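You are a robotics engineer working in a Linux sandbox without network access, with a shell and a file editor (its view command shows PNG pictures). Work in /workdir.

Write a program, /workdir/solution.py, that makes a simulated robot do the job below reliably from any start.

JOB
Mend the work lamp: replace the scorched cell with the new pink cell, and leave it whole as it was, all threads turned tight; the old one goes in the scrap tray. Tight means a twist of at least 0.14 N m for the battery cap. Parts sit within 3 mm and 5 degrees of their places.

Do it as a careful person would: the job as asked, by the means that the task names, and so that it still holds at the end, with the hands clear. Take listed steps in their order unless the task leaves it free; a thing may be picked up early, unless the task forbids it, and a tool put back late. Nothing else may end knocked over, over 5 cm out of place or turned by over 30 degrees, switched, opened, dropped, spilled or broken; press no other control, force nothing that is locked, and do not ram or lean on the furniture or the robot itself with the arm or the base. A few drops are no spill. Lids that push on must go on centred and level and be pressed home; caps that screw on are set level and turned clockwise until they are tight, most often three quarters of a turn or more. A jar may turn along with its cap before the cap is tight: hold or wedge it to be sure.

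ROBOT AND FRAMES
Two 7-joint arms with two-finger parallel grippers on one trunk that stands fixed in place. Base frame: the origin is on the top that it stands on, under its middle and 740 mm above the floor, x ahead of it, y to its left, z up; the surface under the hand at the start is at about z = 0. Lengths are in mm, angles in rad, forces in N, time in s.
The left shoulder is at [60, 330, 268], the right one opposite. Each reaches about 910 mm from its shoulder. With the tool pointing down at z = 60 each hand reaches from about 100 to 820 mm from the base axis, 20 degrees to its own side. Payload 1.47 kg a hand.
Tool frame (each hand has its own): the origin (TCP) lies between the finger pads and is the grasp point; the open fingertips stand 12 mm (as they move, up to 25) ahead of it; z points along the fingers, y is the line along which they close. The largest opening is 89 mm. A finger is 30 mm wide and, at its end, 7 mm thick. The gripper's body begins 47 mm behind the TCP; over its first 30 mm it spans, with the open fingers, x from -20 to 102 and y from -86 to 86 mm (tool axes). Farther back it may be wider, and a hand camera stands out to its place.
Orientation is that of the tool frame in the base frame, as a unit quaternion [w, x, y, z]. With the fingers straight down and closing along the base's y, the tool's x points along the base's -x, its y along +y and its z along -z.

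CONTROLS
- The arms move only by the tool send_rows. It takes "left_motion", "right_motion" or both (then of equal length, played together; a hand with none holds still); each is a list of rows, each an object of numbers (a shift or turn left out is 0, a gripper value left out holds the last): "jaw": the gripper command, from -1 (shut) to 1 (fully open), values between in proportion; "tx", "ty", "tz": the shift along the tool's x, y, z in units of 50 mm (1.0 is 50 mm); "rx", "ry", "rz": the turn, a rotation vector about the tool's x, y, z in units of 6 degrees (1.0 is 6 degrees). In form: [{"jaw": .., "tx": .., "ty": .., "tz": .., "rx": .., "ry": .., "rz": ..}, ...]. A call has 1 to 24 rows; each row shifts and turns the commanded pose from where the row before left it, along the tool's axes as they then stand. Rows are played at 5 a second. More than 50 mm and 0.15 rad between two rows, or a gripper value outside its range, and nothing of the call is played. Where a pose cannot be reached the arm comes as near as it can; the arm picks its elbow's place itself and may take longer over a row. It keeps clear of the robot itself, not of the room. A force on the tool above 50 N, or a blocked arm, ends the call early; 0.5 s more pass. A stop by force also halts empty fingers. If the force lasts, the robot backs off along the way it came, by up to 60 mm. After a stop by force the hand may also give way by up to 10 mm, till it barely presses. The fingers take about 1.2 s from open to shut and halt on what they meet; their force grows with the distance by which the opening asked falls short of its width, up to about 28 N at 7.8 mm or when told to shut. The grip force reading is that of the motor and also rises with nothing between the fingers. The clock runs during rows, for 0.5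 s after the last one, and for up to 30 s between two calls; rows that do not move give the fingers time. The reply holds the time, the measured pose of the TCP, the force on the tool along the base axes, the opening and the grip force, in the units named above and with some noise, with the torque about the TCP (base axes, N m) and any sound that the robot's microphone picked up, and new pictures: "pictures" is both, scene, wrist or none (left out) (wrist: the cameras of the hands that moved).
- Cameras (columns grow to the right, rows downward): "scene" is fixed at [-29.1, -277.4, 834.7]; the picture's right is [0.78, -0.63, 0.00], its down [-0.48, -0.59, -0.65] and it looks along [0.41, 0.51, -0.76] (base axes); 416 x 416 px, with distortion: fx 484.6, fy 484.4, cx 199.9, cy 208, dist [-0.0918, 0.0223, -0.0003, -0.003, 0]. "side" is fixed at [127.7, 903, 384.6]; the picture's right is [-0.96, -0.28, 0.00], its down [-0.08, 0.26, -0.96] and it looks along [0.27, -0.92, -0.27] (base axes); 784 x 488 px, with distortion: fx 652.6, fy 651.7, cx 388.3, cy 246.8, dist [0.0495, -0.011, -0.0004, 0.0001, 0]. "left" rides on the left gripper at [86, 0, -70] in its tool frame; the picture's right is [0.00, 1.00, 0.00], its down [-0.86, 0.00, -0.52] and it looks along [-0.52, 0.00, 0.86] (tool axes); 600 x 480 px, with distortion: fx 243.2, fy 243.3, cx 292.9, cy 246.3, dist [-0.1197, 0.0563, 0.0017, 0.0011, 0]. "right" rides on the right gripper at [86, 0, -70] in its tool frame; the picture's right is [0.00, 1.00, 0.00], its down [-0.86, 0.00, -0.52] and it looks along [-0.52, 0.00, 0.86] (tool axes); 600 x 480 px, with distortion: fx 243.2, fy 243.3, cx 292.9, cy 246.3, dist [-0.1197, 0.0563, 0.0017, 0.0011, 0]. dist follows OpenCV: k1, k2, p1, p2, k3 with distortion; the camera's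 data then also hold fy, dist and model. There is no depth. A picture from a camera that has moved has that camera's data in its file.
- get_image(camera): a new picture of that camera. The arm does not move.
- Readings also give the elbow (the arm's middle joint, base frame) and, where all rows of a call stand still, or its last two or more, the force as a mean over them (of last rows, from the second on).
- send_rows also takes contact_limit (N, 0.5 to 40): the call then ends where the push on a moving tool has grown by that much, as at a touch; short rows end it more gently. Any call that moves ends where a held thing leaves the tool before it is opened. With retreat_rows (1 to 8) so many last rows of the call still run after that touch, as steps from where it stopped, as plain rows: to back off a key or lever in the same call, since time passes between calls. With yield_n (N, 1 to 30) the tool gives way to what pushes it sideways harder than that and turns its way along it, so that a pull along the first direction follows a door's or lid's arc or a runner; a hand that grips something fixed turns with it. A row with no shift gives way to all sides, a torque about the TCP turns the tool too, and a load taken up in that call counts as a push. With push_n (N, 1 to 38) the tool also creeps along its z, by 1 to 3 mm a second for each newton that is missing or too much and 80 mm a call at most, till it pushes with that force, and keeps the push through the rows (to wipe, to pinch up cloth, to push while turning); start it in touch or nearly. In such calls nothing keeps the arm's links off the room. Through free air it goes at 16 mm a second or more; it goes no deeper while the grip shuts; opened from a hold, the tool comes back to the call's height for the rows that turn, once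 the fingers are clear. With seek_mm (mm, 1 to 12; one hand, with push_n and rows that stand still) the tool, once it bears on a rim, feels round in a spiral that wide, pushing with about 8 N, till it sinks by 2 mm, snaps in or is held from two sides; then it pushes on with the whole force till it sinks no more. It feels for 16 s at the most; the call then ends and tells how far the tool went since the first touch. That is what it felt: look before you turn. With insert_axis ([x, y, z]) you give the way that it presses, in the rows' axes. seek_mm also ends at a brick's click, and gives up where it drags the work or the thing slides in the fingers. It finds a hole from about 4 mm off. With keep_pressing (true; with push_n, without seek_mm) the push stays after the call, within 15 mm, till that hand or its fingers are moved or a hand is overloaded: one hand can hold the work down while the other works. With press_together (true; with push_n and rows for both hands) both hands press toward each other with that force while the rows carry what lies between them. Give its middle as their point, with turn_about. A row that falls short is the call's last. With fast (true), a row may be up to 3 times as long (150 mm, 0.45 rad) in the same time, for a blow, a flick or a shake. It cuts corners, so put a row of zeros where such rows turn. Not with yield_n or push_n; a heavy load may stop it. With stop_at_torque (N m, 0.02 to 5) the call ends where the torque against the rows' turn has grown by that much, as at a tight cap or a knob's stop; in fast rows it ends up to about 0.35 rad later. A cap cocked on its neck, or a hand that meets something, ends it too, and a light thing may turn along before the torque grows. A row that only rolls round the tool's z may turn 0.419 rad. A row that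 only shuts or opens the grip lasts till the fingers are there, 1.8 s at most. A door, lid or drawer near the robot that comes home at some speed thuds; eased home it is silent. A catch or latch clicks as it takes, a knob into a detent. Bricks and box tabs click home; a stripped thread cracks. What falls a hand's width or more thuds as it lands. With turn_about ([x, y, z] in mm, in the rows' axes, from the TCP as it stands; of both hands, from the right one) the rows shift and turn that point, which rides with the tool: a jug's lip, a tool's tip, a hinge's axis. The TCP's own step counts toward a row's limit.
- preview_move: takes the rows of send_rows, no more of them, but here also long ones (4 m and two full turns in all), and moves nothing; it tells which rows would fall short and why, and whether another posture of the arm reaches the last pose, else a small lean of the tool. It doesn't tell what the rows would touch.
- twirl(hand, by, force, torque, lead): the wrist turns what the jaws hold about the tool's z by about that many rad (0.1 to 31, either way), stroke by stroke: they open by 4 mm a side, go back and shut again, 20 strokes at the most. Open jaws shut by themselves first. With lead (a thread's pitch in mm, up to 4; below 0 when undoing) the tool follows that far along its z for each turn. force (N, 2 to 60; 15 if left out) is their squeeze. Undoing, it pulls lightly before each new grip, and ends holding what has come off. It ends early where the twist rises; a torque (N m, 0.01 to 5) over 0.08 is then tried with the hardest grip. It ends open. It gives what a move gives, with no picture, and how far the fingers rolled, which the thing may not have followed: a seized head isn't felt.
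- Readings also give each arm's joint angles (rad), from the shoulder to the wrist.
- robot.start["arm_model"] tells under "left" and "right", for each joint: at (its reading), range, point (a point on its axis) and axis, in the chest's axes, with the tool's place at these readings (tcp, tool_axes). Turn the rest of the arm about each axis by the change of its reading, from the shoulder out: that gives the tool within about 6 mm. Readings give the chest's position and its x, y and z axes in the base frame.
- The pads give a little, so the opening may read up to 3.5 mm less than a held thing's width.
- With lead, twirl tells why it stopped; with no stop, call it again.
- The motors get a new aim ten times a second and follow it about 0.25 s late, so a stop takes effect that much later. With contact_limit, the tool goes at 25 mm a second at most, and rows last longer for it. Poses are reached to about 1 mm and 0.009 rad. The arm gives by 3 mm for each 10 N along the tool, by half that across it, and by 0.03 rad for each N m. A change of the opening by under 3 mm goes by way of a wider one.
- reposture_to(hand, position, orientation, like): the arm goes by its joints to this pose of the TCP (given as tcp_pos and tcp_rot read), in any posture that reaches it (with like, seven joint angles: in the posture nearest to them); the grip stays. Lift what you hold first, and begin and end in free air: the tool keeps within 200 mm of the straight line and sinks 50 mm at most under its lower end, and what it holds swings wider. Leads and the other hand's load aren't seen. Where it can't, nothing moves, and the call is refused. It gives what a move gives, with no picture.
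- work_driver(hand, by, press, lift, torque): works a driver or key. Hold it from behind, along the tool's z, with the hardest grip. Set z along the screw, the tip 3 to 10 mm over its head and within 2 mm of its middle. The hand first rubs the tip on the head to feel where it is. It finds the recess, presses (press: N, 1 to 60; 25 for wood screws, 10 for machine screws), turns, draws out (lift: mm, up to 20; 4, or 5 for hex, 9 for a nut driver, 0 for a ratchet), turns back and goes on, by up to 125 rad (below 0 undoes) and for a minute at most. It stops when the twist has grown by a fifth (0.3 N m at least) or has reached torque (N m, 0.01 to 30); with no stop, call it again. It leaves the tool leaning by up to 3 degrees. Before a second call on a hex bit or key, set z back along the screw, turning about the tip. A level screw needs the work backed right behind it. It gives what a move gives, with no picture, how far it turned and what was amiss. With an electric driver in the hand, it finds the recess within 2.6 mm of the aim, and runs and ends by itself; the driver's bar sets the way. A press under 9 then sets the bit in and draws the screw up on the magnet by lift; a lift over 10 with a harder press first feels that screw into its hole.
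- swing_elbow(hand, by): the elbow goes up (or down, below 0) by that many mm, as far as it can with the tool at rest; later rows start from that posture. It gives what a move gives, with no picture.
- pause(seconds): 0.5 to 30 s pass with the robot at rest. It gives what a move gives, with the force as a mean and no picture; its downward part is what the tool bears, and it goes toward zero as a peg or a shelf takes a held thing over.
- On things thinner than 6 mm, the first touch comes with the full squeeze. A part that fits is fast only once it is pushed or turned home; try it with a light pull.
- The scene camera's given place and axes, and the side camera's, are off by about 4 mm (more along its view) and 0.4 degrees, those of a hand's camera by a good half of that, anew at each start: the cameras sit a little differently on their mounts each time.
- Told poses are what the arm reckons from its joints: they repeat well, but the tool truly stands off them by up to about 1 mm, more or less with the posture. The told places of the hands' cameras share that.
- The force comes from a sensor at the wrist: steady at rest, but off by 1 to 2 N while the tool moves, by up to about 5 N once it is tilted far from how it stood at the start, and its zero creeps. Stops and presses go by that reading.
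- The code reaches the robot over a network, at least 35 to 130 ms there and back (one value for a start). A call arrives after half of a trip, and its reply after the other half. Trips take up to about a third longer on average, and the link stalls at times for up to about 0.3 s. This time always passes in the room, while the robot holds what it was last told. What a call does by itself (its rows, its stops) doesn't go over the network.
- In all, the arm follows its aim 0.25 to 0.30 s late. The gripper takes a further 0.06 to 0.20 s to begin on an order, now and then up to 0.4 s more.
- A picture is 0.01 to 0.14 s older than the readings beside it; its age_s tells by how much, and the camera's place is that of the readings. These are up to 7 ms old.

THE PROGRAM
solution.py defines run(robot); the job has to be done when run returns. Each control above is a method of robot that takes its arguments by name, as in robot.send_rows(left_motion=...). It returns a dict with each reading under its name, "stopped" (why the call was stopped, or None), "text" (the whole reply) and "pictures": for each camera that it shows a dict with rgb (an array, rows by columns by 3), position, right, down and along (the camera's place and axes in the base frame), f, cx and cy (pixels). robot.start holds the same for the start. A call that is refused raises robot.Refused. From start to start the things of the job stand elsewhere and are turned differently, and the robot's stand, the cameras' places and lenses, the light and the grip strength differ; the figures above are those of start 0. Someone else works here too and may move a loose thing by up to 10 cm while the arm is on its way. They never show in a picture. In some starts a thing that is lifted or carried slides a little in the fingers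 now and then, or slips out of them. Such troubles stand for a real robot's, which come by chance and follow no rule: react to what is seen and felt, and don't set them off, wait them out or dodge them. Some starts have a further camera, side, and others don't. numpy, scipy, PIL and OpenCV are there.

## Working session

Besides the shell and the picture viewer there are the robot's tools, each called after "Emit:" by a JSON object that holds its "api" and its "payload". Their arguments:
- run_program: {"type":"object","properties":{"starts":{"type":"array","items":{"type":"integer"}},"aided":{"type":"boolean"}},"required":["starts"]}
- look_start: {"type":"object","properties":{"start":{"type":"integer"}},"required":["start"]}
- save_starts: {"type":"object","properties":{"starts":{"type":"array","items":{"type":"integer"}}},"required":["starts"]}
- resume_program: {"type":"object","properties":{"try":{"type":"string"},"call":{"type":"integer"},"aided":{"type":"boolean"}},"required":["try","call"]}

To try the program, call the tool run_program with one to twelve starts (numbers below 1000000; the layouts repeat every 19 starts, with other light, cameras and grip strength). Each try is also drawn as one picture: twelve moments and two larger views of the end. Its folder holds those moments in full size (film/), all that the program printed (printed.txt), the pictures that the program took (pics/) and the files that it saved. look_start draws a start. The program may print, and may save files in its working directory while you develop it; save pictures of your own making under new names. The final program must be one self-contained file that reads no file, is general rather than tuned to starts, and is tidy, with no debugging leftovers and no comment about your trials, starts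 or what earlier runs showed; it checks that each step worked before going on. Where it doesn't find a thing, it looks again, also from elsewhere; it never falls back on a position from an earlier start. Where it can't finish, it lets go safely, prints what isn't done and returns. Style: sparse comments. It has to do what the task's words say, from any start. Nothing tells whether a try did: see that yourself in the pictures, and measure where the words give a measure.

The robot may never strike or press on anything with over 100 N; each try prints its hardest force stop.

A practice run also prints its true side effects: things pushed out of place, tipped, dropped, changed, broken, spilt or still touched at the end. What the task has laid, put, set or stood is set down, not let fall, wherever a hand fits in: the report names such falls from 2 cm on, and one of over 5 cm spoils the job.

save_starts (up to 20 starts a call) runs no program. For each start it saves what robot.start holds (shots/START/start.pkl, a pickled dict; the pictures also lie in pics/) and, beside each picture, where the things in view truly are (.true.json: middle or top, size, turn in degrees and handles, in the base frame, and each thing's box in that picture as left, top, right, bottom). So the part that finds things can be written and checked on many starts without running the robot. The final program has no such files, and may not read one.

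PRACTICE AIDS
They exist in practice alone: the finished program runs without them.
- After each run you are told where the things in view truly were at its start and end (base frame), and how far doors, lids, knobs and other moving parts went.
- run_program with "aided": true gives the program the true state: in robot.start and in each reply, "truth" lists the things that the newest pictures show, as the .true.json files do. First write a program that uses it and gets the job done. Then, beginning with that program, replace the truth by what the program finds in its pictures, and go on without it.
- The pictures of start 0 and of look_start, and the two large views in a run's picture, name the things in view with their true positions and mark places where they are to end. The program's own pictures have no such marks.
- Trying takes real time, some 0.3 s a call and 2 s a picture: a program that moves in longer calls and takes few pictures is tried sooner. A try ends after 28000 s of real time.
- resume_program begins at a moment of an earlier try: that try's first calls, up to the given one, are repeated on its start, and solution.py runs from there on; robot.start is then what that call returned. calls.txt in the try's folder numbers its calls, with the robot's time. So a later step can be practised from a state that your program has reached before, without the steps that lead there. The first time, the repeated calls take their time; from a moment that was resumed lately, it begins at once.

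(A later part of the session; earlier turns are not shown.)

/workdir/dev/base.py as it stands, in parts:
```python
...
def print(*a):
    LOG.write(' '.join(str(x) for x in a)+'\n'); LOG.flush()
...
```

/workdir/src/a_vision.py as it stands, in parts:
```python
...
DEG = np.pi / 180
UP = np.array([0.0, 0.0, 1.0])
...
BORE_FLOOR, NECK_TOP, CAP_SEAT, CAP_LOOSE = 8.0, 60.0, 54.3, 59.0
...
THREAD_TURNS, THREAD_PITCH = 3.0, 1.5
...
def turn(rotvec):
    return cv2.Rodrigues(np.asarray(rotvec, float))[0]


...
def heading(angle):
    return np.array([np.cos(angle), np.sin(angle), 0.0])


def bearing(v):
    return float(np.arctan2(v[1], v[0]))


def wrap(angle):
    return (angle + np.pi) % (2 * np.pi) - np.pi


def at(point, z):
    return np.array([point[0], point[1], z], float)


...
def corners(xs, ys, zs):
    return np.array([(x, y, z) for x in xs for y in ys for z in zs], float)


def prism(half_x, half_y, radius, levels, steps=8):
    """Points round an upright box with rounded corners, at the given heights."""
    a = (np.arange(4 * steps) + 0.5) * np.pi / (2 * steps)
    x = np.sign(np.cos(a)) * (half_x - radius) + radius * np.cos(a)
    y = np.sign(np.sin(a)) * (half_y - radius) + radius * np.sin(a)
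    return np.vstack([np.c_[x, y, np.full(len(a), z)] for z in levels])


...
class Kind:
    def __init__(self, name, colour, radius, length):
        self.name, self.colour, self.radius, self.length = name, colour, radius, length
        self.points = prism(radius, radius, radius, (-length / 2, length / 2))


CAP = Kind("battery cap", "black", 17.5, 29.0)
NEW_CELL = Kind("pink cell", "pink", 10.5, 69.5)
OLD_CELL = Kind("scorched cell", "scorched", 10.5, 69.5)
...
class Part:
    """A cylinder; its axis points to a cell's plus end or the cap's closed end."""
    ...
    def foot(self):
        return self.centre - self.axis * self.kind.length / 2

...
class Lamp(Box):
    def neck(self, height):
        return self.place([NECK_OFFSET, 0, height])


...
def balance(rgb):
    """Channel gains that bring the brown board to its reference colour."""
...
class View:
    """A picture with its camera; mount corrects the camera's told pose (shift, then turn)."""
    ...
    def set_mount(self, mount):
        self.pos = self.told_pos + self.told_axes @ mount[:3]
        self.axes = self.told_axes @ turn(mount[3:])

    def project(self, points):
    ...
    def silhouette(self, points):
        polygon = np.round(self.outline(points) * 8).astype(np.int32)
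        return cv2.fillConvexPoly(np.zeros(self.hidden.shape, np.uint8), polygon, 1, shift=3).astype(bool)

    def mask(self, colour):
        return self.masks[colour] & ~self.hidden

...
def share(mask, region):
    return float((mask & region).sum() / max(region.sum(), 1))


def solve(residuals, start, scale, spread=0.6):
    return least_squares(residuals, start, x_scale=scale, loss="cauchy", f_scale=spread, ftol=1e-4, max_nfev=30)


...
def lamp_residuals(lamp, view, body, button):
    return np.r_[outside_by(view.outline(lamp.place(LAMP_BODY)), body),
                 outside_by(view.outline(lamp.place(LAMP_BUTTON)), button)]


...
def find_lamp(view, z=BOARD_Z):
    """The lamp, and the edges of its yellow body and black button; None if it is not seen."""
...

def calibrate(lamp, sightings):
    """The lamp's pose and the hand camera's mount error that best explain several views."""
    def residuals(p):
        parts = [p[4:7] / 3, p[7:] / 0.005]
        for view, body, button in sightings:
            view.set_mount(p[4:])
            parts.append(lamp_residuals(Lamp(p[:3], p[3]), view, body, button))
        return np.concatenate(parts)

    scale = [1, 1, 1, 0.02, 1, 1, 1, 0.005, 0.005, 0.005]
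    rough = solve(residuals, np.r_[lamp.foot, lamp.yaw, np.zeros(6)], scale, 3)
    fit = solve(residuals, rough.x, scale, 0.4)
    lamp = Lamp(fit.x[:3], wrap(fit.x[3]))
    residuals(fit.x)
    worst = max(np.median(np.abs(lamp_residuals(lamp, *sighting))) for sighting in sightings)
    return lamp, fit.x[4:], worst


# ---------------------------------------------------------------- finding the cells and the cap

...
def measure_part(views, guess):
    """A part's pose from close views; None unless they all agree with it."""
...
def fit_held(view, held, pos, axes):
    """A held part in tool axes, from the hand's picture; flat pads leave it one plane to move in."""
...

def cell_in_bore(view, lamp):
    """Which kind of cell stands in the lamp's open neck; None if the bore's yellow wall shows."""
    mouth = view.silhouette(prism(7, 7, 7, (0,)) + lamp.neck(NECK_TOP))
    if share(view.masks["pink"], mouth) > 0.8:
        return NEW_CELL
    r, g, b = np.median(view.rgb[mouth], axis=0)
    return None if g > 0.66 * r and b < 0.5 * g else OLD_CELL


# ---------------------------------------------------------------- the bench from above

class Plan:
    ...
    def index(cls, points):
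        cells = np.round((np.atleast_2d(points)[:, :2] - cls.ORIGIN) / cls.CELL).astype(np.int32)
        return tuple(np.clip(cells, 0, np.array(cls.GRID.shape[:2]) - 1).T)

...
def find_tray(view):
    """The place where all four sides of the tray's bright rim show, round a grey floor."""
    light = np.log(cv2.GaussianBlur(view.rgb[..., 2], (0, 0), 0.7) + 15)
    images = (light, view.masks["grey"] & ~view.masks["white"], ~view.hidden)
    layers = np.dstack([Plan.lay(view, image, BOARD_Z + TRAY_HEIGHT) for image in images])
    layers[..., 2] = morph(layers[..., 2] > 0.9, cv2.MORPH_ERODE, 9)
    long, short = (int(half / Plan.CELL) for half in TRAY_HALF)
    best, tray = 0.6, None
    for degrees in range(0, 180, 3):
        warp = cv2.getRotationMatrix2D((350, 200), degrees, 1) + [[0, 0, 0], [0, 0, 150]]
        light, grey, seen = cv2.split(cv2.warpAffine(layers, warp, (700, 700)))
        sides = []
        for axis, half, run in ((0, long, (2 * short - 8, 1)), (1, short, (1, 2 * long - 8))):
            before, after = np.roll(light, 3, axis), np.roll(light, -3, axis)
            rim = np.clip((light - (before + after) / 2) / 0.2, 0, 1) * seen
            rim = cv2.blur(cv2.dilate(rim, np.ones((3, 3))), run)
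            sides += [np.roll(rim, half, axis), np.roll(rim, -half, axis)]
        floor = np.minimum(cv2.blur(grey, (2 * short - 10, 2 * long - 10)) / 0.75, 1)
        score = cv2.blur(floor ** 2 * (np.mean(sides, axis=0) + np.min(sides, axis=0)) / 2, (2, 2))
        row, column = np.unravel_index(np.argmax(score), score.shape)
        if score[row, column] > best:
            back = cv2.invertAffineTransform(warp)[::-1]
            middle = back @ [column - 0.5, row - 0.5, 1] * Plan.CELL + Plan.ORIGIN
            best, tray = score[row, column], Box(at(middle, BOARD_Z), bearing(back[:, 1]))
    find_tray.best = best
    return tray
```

```bash
cd /workdir && python - <<'E'
s=open('src/a_vision.py').read()
i=s.index('def cell_in_bore'); j=s.index('# ---------------------------------------------------------------- the bench from above')
s=s[:i]+'''def cell_in_bore(view, lamp):
    """Which cell's end stands out of the lamp's open neck; None if the yellow lamp shows there."""
    top = lamp.neck(BORE_FLOOR + NEW_CELL.length)
    ring = view.silhouette(prism(10, 10, 10, (0,)) + top) & ~view.silhouette(prism(6, 6, 6, (0,)) + top)
    if share(view.masks["pink"], ring) > 0.6:
        return NEW_CELL
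    return None if share(view.masks["yellow"], ring) > 0.3 else OLD_CELL


'''+s[j:]
s=s.replace('''            rim = cv2.blur(cv2.dilate(rim, np.ones((3, 3))), run)
''','''            rim = cv2.blur(cv2.dilate(rim, np.ones((3, 3))) * seen, run) / np.maximum(cv2.blur(seen, run), 0.4)
''').replace("/ 0.2, 0, 1) * seen\n","/ 0.2, 0, 1)\n").replace("    find_tray.best = best\n","")
s=s.replace('''    def __init__(self, name, colour, radius, length):
        self.name, self.colour, self.radius, self.length = name, colour, radius, length
''','''    def __init__(self, name, colour, radius, length, grip_depth):
        self.name, self.colour, self.radius, self.length, self.grip_depth = name, colour, radius, length, grip_depth
''').replace('17.5, 29.0)','17.5, 29.0, 20.0)').replace('10.5, 69.5)','10.5, 69.5, 14.0)')
open('src/a_vision.py','w').write(s)
E
cat > src/b_hand.py <<'E'


# ---------------------------------------------------------------- the hand

FINGER_TIP = 24.5
TRAVEL_Z, SURVEY_Z = 140.0, 330.0
WRIST_RANGE = 150 * DEG


class Setback(Exception):
    """A step did not work, but may when it is begun again."""


@dataclass
class Pose:
    """A tool pose with the fingers closing level: the camera's side faces azimuth, raised by tilt."""
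    pos: np.ndarray
    azimuth: float
    tilt: float = 0.0

    @property
    def axes(self):
        x = heading(self.azimuth)
        return np.c_[x, np.cross(x, UP), -UP] @ turn([0, self.tilt, 0])

    def shifted(self, by):
        return Pose(self.pos + by, self.azimuth, self.tilt)

    def at_height(self, z):
        return Pose(at(self.pos, z), self.azimuth, self.tilt)


def hand_points(opening):
    """Points on the fingers and, with some room to spare, on the gripper's body and camera."""
    def both(*ys):
        return [side * (opening / 2 + y) for y in ys for side in (1, -1)]

    return np.vstack([
        corners((-15, 0, 15), both(0, 7), (FINGER_TIP,)),
        corners((-15, 0, 15), both(0, 12), (5,)),
        corners((-17, 0, 17), both(8, 24), (-15,)),
        corners((-20, 0, 20), both(20, 35, 50), (-42,)),
        corners((-30, -10, 10, 30), range(-54, 55, 12), (-42,)),
        corners((-62, -45), (-22, 0, 22), (-74, -125)),
        corners(range(42, 115, 12), range(-30, 31, 12), (-55,)),
        corners((-48, 0, 48), (-55, -25, 0, 25, 55), (-110, -150, -190, -230))])


class Hand:
    def __init__(self, robot, side):
        self.robot, self.side = robot, side
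        start = robot.start
        joint = np.array(start["arm_model"][side]["point"][0])
        self.shoulder = np.array(start["chest position"]) + joint @ np.array(start["chest axes"])
        self.zero = np.zeros(6)
        self.read(start)

    def read(self, reply):
        def reading(name):
            return np.array(reply[f"{self.side}_{name}"], float)

        self.pos, self.width = reading("tcp_pos"), float(reading("gripper_width"))
        self.axes = Rotation.from_quat(np.roll(reading("tcp_rot"), -1)).as_matrix()
        self.load = np.r_[reading("contact_force"), reading("torque")]
        self.stopped = reply["stopped"]

    def tare(self):
        self.zero = self.load

    @property
    def force(self):
        return (self.load - self.zero)[:3]

    @property
    def twist(self):
        """The torque against a clockwise turn."""
        return float((self.load - self.zero)[5])

    def outward(self, pos):
        """The azimuth in the middle of the wrist's range."""
        return bearing(pos - self.shoulder)

    def pose_at(self, pos, azimuth, tilt=0.0):
        middle = self.outward(pos)
        return Pose(np.array(pos, float), middle + wrap(azimuth - middle), tilt)

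    def can_turn_to(self, pose):
        return abs(pose.azimuth - self.outward(pose.pos)) <= WRIST_RANGE

    @property
    def pose(self):
        azimuth = bearing(self.axes[:, 1]) + np.pi / 2
        return self.pose_at(self.pos, azimuth, float(np.arctan2(self.axes[2, 0], -self.axes[2, 2])))

    def rows_through(self, frames):
        pos, axes, rows = self.pos, self.axes, []
        for next_pos, next_axes in frames:
            shift, spin = axes.T @ (next_pos - pos), Rotation.from_matrix(axes.T @ next_axes).as_rotvec()
            rows.append(dict(zip(("tx", "ty", "tz", "rx", "ry", "rz"), np.r_[shift / 50, spin / (6 * DEG)].tolist())))
            pos, axes = next_pos, next_axes
        return rows

    def send(self, rows, **options):
        for first in range(0, len(rows), 24):
            self.read(self.robot.send_rows(**{f"{self.side}_motion": rows[first:first + 24]}, **options))
            if self.stopped:
                break

    def line_to(self, goal, step):
        start = self.pose
        shift, roll, tilt = goal.pos - start.pos, goal.azimuth - start.azimuth, goal.tilt - start.tilt
        count = int(max(np.linalg.norm(shift) / step, np.hypot(roll, tilt) / 0.125)) + 1
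        return [Pose(start.pos + t * shift, start.azimuth + t * roll, start.tilt + t * tilt)
                for t in np.arange(1, count + 1) / count]

    def follow(self, poses):
        self.send(self.rows_through((pose.pos, pose.axes) for pose in poses))
        if self.stopped or np.linalg.norm(self.pos - poses[-1].pos) > 10:
            raise Setback(self.stopped or "a pose is out of reach")

    def move(self, goal, step=35.0):
        self.follow(self.line_to(goal, step))

    def shift(self, by, step=10.0, roll=0.0, **options):
        count = int(max(np.linalg.norm(by) / step, abs(roll) / 0.14)) + 1
        frames = [(self.pos + t * by, self.axes @ turn([0, 0, t * roll])) for t in np.arange(1, count + 1) / count]
        self.send(self.rows_through(frames), **options)

    def feel(self, by, limit=3.0):
        """Shifts the tool until it touches; tells whether it did."""
        self.shift(by, step=3.0, contact_limit=limit)
        return bool(self.stopped)

    def set_jaws(self, opening):
        self.send([{"jaw": float(np.clip(opening / 44.5 - 1, -1, 1))}])

    def wait(self, seconds):
        self.read(self.robot.pause(seconds=seconds))

    def screw(self, angle, push, **options):
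        """Turns the held cap along its thread, pressing it down and easing any sideways force."""
        out = heading(self.outward(self.pos))
        give = np.diag([0.14, 0.14, 0.3]) + 0.055 * (np.outer(out, UP) + np.outer(UP, out))
        self.shift(give @ (self.force - push * UP) - UP * THREAD_PITCH * angle / (2 * np.pi), roll=angle, **options)

    def covers(self, view):
        """The part of the hand camera's picture that the gripper fills."""
        solids = [corners((-30, 14), (-250, 250), (-40, -20))]
        for side in (1, -1):
            inner, ys = self.width / 2 - 1, side * np.ones(2)
            solids += [np.vstack([corners((-17, 17), ys * (inner, inner + 11), (FINGER_TIP + 1,)),
                                  corners((-19, 19), ys * (inner, inner + 22), (-5, -30))]),
                       corners((-19, 19), ys * (inner, inner + 50), (-12, -35))]
        covered = np.any([view.silhouette(self.pos + solid @ self.axes.T) for solid in solids[1:]], axis=0)
        covered[int(view.project(self.pos + self.axes @ [0, 0, -22])[0, 1]):] = True
        return covered
E
cat > dev/t9.py <<'E'
import sys,glob,pickle,json,time
exec(open('src/a_vision.py').read()+open('src/b_hand.py').read())
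np.set_printoptions(precision=2,suppress=True,linewidth=200)
cal=pickle.load(open('dev/cal.pkl','rb'))
class R: start=pickle.load(open('shots/0/start.pkl','rb'))
h=Hand(R,'right')
def load(f,g,mount):
    d=pickle.load(open(f,'rb')); p=d['pictures']['right']; h.read(d['last']); v=View(p,g,mount); v.hidden=h.covers(v); v.T={t['name']:t for t in d['truth']}; return v
if __name__=='__main__':
  ims=[]
  for r in ['runs/006_start7','runs/006_start2']:
    g=balance(pickle.load(open(r+'/p01_right_survey.pkl','rb'))['pictures']['right']['rgb'])
    for t in ('p01','p12','p15'):
        v=load(glob.glob(f'{r}/{t}*')[0],g,cal[r][3:9]); im=v.rgb*1.5; im[v.hidden,1]+=50; ims.append(im)
  cv2.imwrite('v/m.png',np.clip(np.vstack([np.hstack(ims[:3]),np.hstack(ims[3:])]),0,255).astype(np.uint8)[...,::-1])
E
python dev/t9.py
```

```text
(no output)
```

View /workdir/v/m.png

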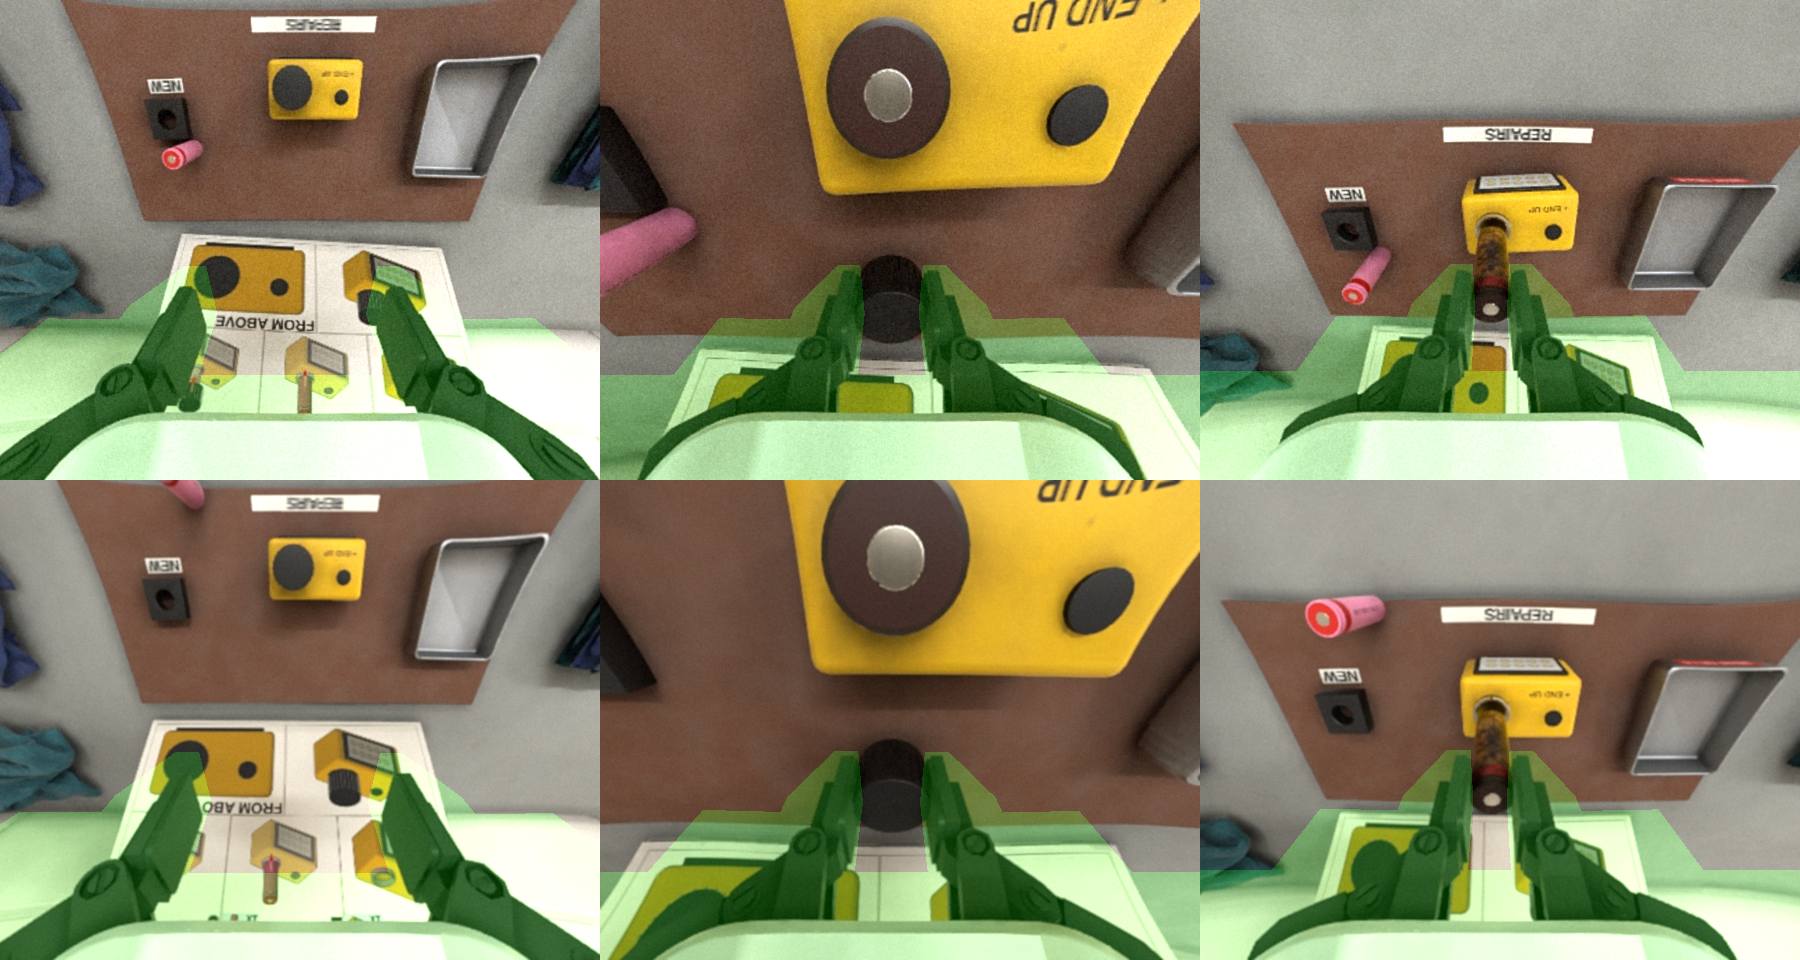

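```bash
cd /workdir && python - <<'E'
s=open('src/b_hand.py').read()
i=s.index('        solids = [corners((-30, 14)')
s=s[:i]+'''        covered = np.zeros(view.hidden.shape, bool)
        covered[int(view.project(self.pos + self.axes @ [0, 0, -22])[0, 1]):] = True
        for side in (1, -1):
            inner, tip, root, knuckle = side * (self.width / 2 + np.array([-1, 10, 20, 42]))
            finger = np.vstack([corners((-17, 17), (inner, tip), (FINGER_TIP,)),
                                corners((-19, 19), (inner, root), (-5, -30))])
            for solid in (finger, corners((-19, 19), (inner, knuckle), (-14, -35))):
                covered |= view.silhouette(self.pos + solid @ self.axes.T)
        return covered
'''
open('src/b_hand.py','w').write(s)
s=open('src/a_vision.py').read()
s=s.replace("parts = [p[4:7] / 3, p[7:] / 0.005]","parts = [p[4:7] / 3, p[7:] / 0.005]")
i=s.index('def calibrate'); j=s.index('# ---------------------------------------------------------------- finding the cells')
s=s[:i]+'''def calibrate(lamp, sightings):
    """The lamp's pose and the hand camera's mount error that best explain several views."""
    def posed(p):
        return Lamp(at(p, lamp.foot[2]), wrap(p[2]))

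    def residuals(p):
        for view, _, _ in sightings:
            view.set_mount(p[3:])
        return np.concatenate([p[3:6] / 3, p[6:] / 0.005] + [lamp_residuals(posed(p), *seen) for seen in sightings])

    scale = [1, 1, 0.02, 1, 1, 1, 0.005, 0.005, 0.005]
    rough = solve(residuals, np.r_[lamp.foot[:2], lamp.yaw, np.zeros(6)], scale, 3).x
    best = solve(residuals, rough, scale, 0.4).x
    residuals(best)
    misfit = max(np.median(np.abs(lamp_residuals(posed(best), *seen))) for seen in sightings)
    return posed(best), best[3:], misfit


'''+s[j:]
open('src/a_vision.py','w').write(s)
E
cat > dev/t10.py <<'E'
__name__='x'; exec(open('dev/t9.py').read())
np.set_printoptions(precision=1,suppress=True,linewidth=250)
for r in sorted(glob.glob('runs/006_*')):
    g=balance(pickle.load(open(r+'/p01_right_survey.pkl','rb'))['pictures']['right']['rgb'])
    S=[]
    for f in sorted(glob.glob(r+'/*_cal.pkl')):
        v=load(f,g,np.zeros(6)); L=find_lamp(v)
        if L: S.append((v,)+L[1:]); lamp=L[0]
    t=time.time(); lamp,m,w=calibrate(lamp,S)
    cap=measure_part([s[0] for s in S[-2:]],Part(CAP,lamp.neck(69),UP))
    print(r[-7:],len(S),lamp.neck(0),m[:3],m[3:]*1000,round(w,2),round(time.time()-t,1),'cap',cap and (cap.foot-lamp.neck(0),cap.axis))
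    for kind,tag,c in ((NEW_CELL,'pinkheld',45),(OLD_CELL,'oldheld',45),(CAP,'capheld',18)):
        o=[]
        for f in sorted(glob.glob(r+f'/*_{tag}.pkl')):
            v=load(f,g,m); p=fit_held(v,Part(kind,np.array([0,0,c]),-UP),h.pos,h.axes)
            o.append(str(p and np.r_[p.foot,np.arcsin(p.axis[0])/DEG]))
        print('    ',tag,*o[:6])
E
python dev/t10.py
```

```text
_start1 6 [321.6 -30.1  10. ] [-0.6 -0.2  1.1] [-2.9  5.1  0.7] 0.19 0.5 cap None
     pinkheld [-1.3 -0.4 78.7  1.6] [-2.2 -0.3 80.5  0.6] [-2.2 -0.3 80.5 -0.1] [-2.5 -0.4 80.7 -0.3] [-45.5   0.   86.7  26.6]
     oldheld [  2.1 -11.4  32.8  34.5] [  7.4  -0.   83.2 -12.1] None
     capheld [-0.7 -0.7 34.3  2.4] [ 0.  -0.6 31.2 14.6] [ 0.5 -0.5 34.5 -0.6] [-2.1 -0.3 32.7  0. ] [-2.4 -0.4 32.8  2.1] [-2.9 -0.7 33.1  1.7]
start10 5 [322.4  20.7  10. ] [-0.3 -3.5 -0.9] [6.  3.9 0.4] 0.2 0.4 cap None
     pinkheld [-1.4  0.1 79.9  2.2] [-1.7  0.6 80.5  1. ] [-2.7 -0.3 83.4 -1. ]
     oldheld None [  8.2  -0.3  81.4 -11.1] None
     capheld [-1.6 -0.1 34.2  1.8] [-0.1  0.2 29.1 19.6] [-0.4  0.2 34.3 -0.2] [-1.6  0.1 33.7 -0.5] [-1.9  0.3 32.   3.7] [-2.2  0.1 32.9  1.3]
start13 4 [321.9 -80.   10. ] [ 1.1 -1.9  3. ] [-1.   5.   0.2] 0.13 0.4 cap None
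     pinkheld [-1.7  0.2 78.6  1.5] [-0.9  0.4 77.4  2.5] [-2.3 -0.1 80.7 -0.4]
     oldheld None [  6.1   0.5  85.4 -12. ] None
     capheld [-1.7 -0.8 33.9  1.5] [-1.  -0.4 33.4 -0.8] [-0.8 -0.3 34.1  0.1] [-2.1 -0.6 33.4 -0.6] [-2.  -0.4 33.   0.1] [-2.6 -0.7 33.4  2.1]
start14 4 [322.  -29.6  10. ] [-1.5 -2.   3.9] [ 5.4 10.8  0.5] 0.24 0.3 cap None
     pinkheld [-1.1  1.5 78.6  1.8] [-0.6  1.3 77.4  2.3] [-2.6  0.9 82.4 -1.8] [-2.2  1.2 83.1 -2.2] [-42.1   0.4  77.3  30.4]
     oldheld None [ 11.5  -1.3  79.6 -13.7] None
     capheld [-1.4 -0.9 34.1  1.1] [ 5.9 -0.2 29.3  0.2] [ 5.7 -0.8 21.8 11.2] [-4.  -0.1 31.2  0.1] [-4.4 -0.1 31.5  0.8] [-4.8 -0.2 31.   2.7]
_start2 5 [322.  -29.4  10. ] [-0.2 -1.6  4.1] [4.8 5.6 0.3] 0.26 0.6 cap None
     pinkheld [-1.7  0.8 81.1  1.1] [-2.4  0.7 82.3  0.5] [-2.5  0.3 83.5 -1.1] [-2.2  0.8 84.8 -2.8] [-47.   -0.   90.   26.2]
     oldheld [ 6.2 -6.2 34.3 32.8] [12.  -0.1 77.1 -9.8] None
     capheld [-0.9  0.  34.9  1.2] [-0.1 -0.4 34.6 -0.5] [ 6.9 -0.1 20.6 17. ] [-1.6 -0.2 33.1 -1.1] [-2.2  0.  33.5  0.5] [-2.7  0.1 33.8  1.4]
_start3 6 [322.3  20.4  10. ] [1.1 0.3 2.5] [-0.   0.5  0.4] 0.16 0.5 cap None
     pinkheld [-4.4  1.7 83.2  0.2] [-4.1  1.4 82.7  0.1] [-4.3  0.8 83.2 -0.6] [-4.2  0.7 82.7 -0.3] [-52.3  -0.5  98.4  22.3]
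     oldheld [ 4.9 -9.6 32.6 33.1] [12.1 -0.8 76.8 -8.6] None
     capheld [-0.7  0.1 33.6  2.1] [-0.2  0.1 33.2  3.3] [ 0.1 -0.1 33.6 -0.9] [-1.5 -0.  33.2 -0.7] [-2.  -0.1 33.7  0.8] [-2.2 -0.2 33.4  1.4]
_start4 5 [321.6  20.1  10. ] [-3.5 -0.7 -3.3] [-0.  -1.3 -0.5] 0.3 0.3 cap None
     pinkheld [-1.9  0.5 81.6  0.7] [-2.6  0.8 83.1 -0.7] [-4.   0.2 86.7 -3.6]
     oldheld None [  6.7  -0.8  84.3 -11.3] [-30.4   4.6  99.7   8.6]
     capheld [ 0.6 -0.8 26.3 24.7] [-1.8 -0.7 32.7  8.1] [ 3.1 -0.7 26.2  4.5] [-1.8 -0.4 33.5 -0.3] [-2.1 -0.6 33.6  1.7] [-3.5 -2.1 33.2 10.5]
_start5 6 [321.2 -29.7  10. ] [0.3 0.4 3.4] [-4.6  3.2  0.4] 0.19 0.4 cap None
     pinkheld [-0.5  0.5 80.7  1.3] [-0.5  0.1 80.9  1.5] [-0.9  0.3 81.4  1. ] [-1.1  0.6 82.5 -0.1] [-45.3  -0.9  93.2  23.8]
     oldheld [ 8.7 -5.8 33.  31.3] [13.  -0.1 74.  -3.3] None
     capheld [-0.6 -0.1 33.7  2.1] [-0.9 -0.2 33.8  2.3] [ 0.2 -0.3 33.9 -0.2] [-0.6  0.1 34.1 -1.4] [-1.  -0.1 34.   0.5] [-1.6 -0.1 34.3  2.3]
_start6 3 [271.2  19.7  10. ] [ 0.  -0.7  6.2] [-1.4  0.2  0.2] 0.23 0.4 cap None
     pinkheld [-0.7 -0.1 79.4  2.6] [-0.4 -0.5 79.8  2. ] [-2.5 -0.5 85.2 -2.4]
     oldheld None [ 7.  -0.3 83.8 -9.9] None
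     capheld [-0.7 -0.5 33.8  0.5] [-0.4 -0.6 32.2  2.7] [ 5.6  0.1 20.1 20.7] [-1.1 -0.5 33.4 -0.5] [-2.2  0.2 33.6  0.9] [-2.1 -0.  34.2 -0.1]
_start7 6 [321.3 -29.8  10. ] [ 0.2 -0.3 -3.6] [-2.4  6.3  0.2] 0.21 0.4 cap None
     pinkheld [-0.3  1.  78.5  1.6] [-0.2  0.7 79.9  0.7] [-0.8  0.4 81.  -0.3] [ 0.6  0.7 80.2 -1.9] [-42.1  -0.2  84.7  26.5]
     oldheld [ 8.5 -0.4 30.  32.7] [ 11.1   0.5  80.2 -11.1] [-2.3  0.1 87.2 -2.5]
     capheld [-0.  -0.3 33.3  0.2] [ 9.6 -2.1 22.5 13.6] [ 0.6 -0.6 33.7 -0.4] [-0.2 -0.  33.9  0.1] [-0.6 -0.1 33.   0.6] [-0.7  0.2 33.8  2.2]
_start8 6 [322.2  19.4  10. ] [-1.9  1.1  3.2] [2.8 0.7 0.9] 0.39 0.3 cap None
     pinkheld [-1.8  0.1 86.4 -2.6] [-1.3  0.2 85.8 -2.4] [-0.2 -0.5 83.7 -1. ]
     oldheld [ 4.9 -2.3 34.2 32.4] [ 10.   -0.6  82.3 -12.4] None
     capheld [-0.1 -0.5 34.3  0.9] [-0.1 -0.1 32.5  8.5] [ 0.4 -0.5 33.9 -1. ] [-1.9 -0.3 33.2 -0.8] [-2.   0.  32.4  1.3] [-2.1 -0.3 33.2  1.9]
_start9 5 [271.5  70.1  10. ] [-1.4  0.7  1.6] [-0.4  8.2  0.5] 0.26 0.3 cap None
     pinkheld [-0.9 -0.6 80.6  1.6] [-1.3 -0.7 80.2  1.7] [-2.1 -0.9 84.1 -1.1]
     oldheld None [  6.2  -0.5  82.9 -10.1] [-26.1   2.3  93.9   9.2]
     capheld [-0.5 -0.5 34.   0.4] [-0.8 -0.7 33.8  3.3] [-0.3 -0.7 34.  -0.4] [-1.  -0.7 33.6 -0.1] [-1.9 -0.9 33.9  2.6] [-1.8 -0.6 33.8  0.5]
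```

```bash
cd /workdir && cat > dev/t11.py <<'E'
__name__='x'; exec(open('dev/t9.py').read())
np.set_printoptions(precision=0,suppress=True,linewidth=250)
ims=[]
for r in sorted(glob.glob('runs/006_*')):
    g=balance(pickle.load(open(r+'/p01_right_survey.pkl','rb'))['pictures']['right']['rgb'])
    o=[];ok=''
    for f in sorted(glob.glob(r+'/*_cal.pkl')): ok+='x' if find_lamp(load(f,g,np.zeros(6))) else '.'
    for f in glob.glob(r+'/p01*')+glob.glob(r+'/p02*')+glob.glob(r+'/p07*')+glob.glob(r+'/*_cap.pkl'):
        v=load(f,g,cal[r][3:9]); c=np.array(v.T['battery cap']['centre'])
        top=v.silhouette(prism(14,14,14,(14.5,))+c); o.append(np.median(v.rgb[top],0))
        if r[-1] in '368' and 'p01' not in f: 
            im=v.rgb*1.5; im[v.masks['black'],2]+=120; ims.append(im[130:350,180:410])
    v=load(glob.glob(r+'/*_pink.pkl')[0],g,cal[r][3:9]); t=v.rgb.sum(2)[v.mask('grey')]
    print(r[-7:],ok,*o,'grey',np.percentile(t,[2,10,50]),g.round(2).tolist()[0])
cv2.imwrite('v/m.png',np.clip(np.vstack([np.hstack(ims[:6]),np.hstack(ims[6:])]),0,255).astype(np.uint8)[...,::-1])
E
python dev/t11.py
```

```text
_start1 xxxx..xx [39. 39. 37.] [40. 39. 36.] [66. 66. 65.] [32. 31. 29.] grey [146. 208. 268.] 1.0399999618530273
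start10 xx.x..xx [39. 39. 37.] [36. 35. 33.] [61. 62. 62.] [32. 30. 27.] grey [171. 247. 315.] 1.090000033378601
start13 xx.x..x. [41. 41. 40.] [37. 37. 35.] [70. 70. 68.] [29. 28. 26.] grey [184. 271. 340.] 1.0399999618530273
start14 xx.x..x. [41. 41. 39.] [36. 35. 33.] [60. 59. 58.] [28. 27. 25.] grey [172. 240. 300.] 1.0
_start2 xxxx..x. [42. 41. 38.] [38. 36. 34.] [70. 70. 69.] [33. 32. 29.] grey [192. 278. 332.] 0.949999988079071
_start3 xxxx..xx [41. 40. 38.] [38. 36. 34.] [57. 56. 55.] [32. 31. 28.] grey [130. 183. 253.] 0.8299999833106995
_start4 xx.x..xx [41. 39. 38.] [36. 34. 33.] [69. 68. 68.] [35. 34. 31.] grey [155. 246. 339.] 1.0
_start5 xxxx..xx [41. 39. 38.] [28. 28. 26.] [57. 57. 56.] [28. 27. 24.] grey [176. 250. 310.] 1.100000023841858
_start6 xx.x.... [41. 40. 39.] [43. 42. 39.] [69. 69. 68.] [37. 35. 32.] grey [177. 263. 350.] 1.0499999523162842
_start7 xxxx..xx [40. 39. 37.] [32. 30. 28.] [57. 56. 56.] [31. 28. 26.] grey [141. 202. 264.] 0.9599999785423279
_start8 xxxx..xx [40. 40. 37.] [33. 31. 30.] [67. 67. 66.] [32. 30. 29.] grey [142. 207. 285.] 1.0
_start9 xx.x..xx [41. 39. 38.] [40. 38. 37.] [62. 62. 61.] [36. 34. 31.] grey [181. 273. 355.] 1.0199999809265137
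```

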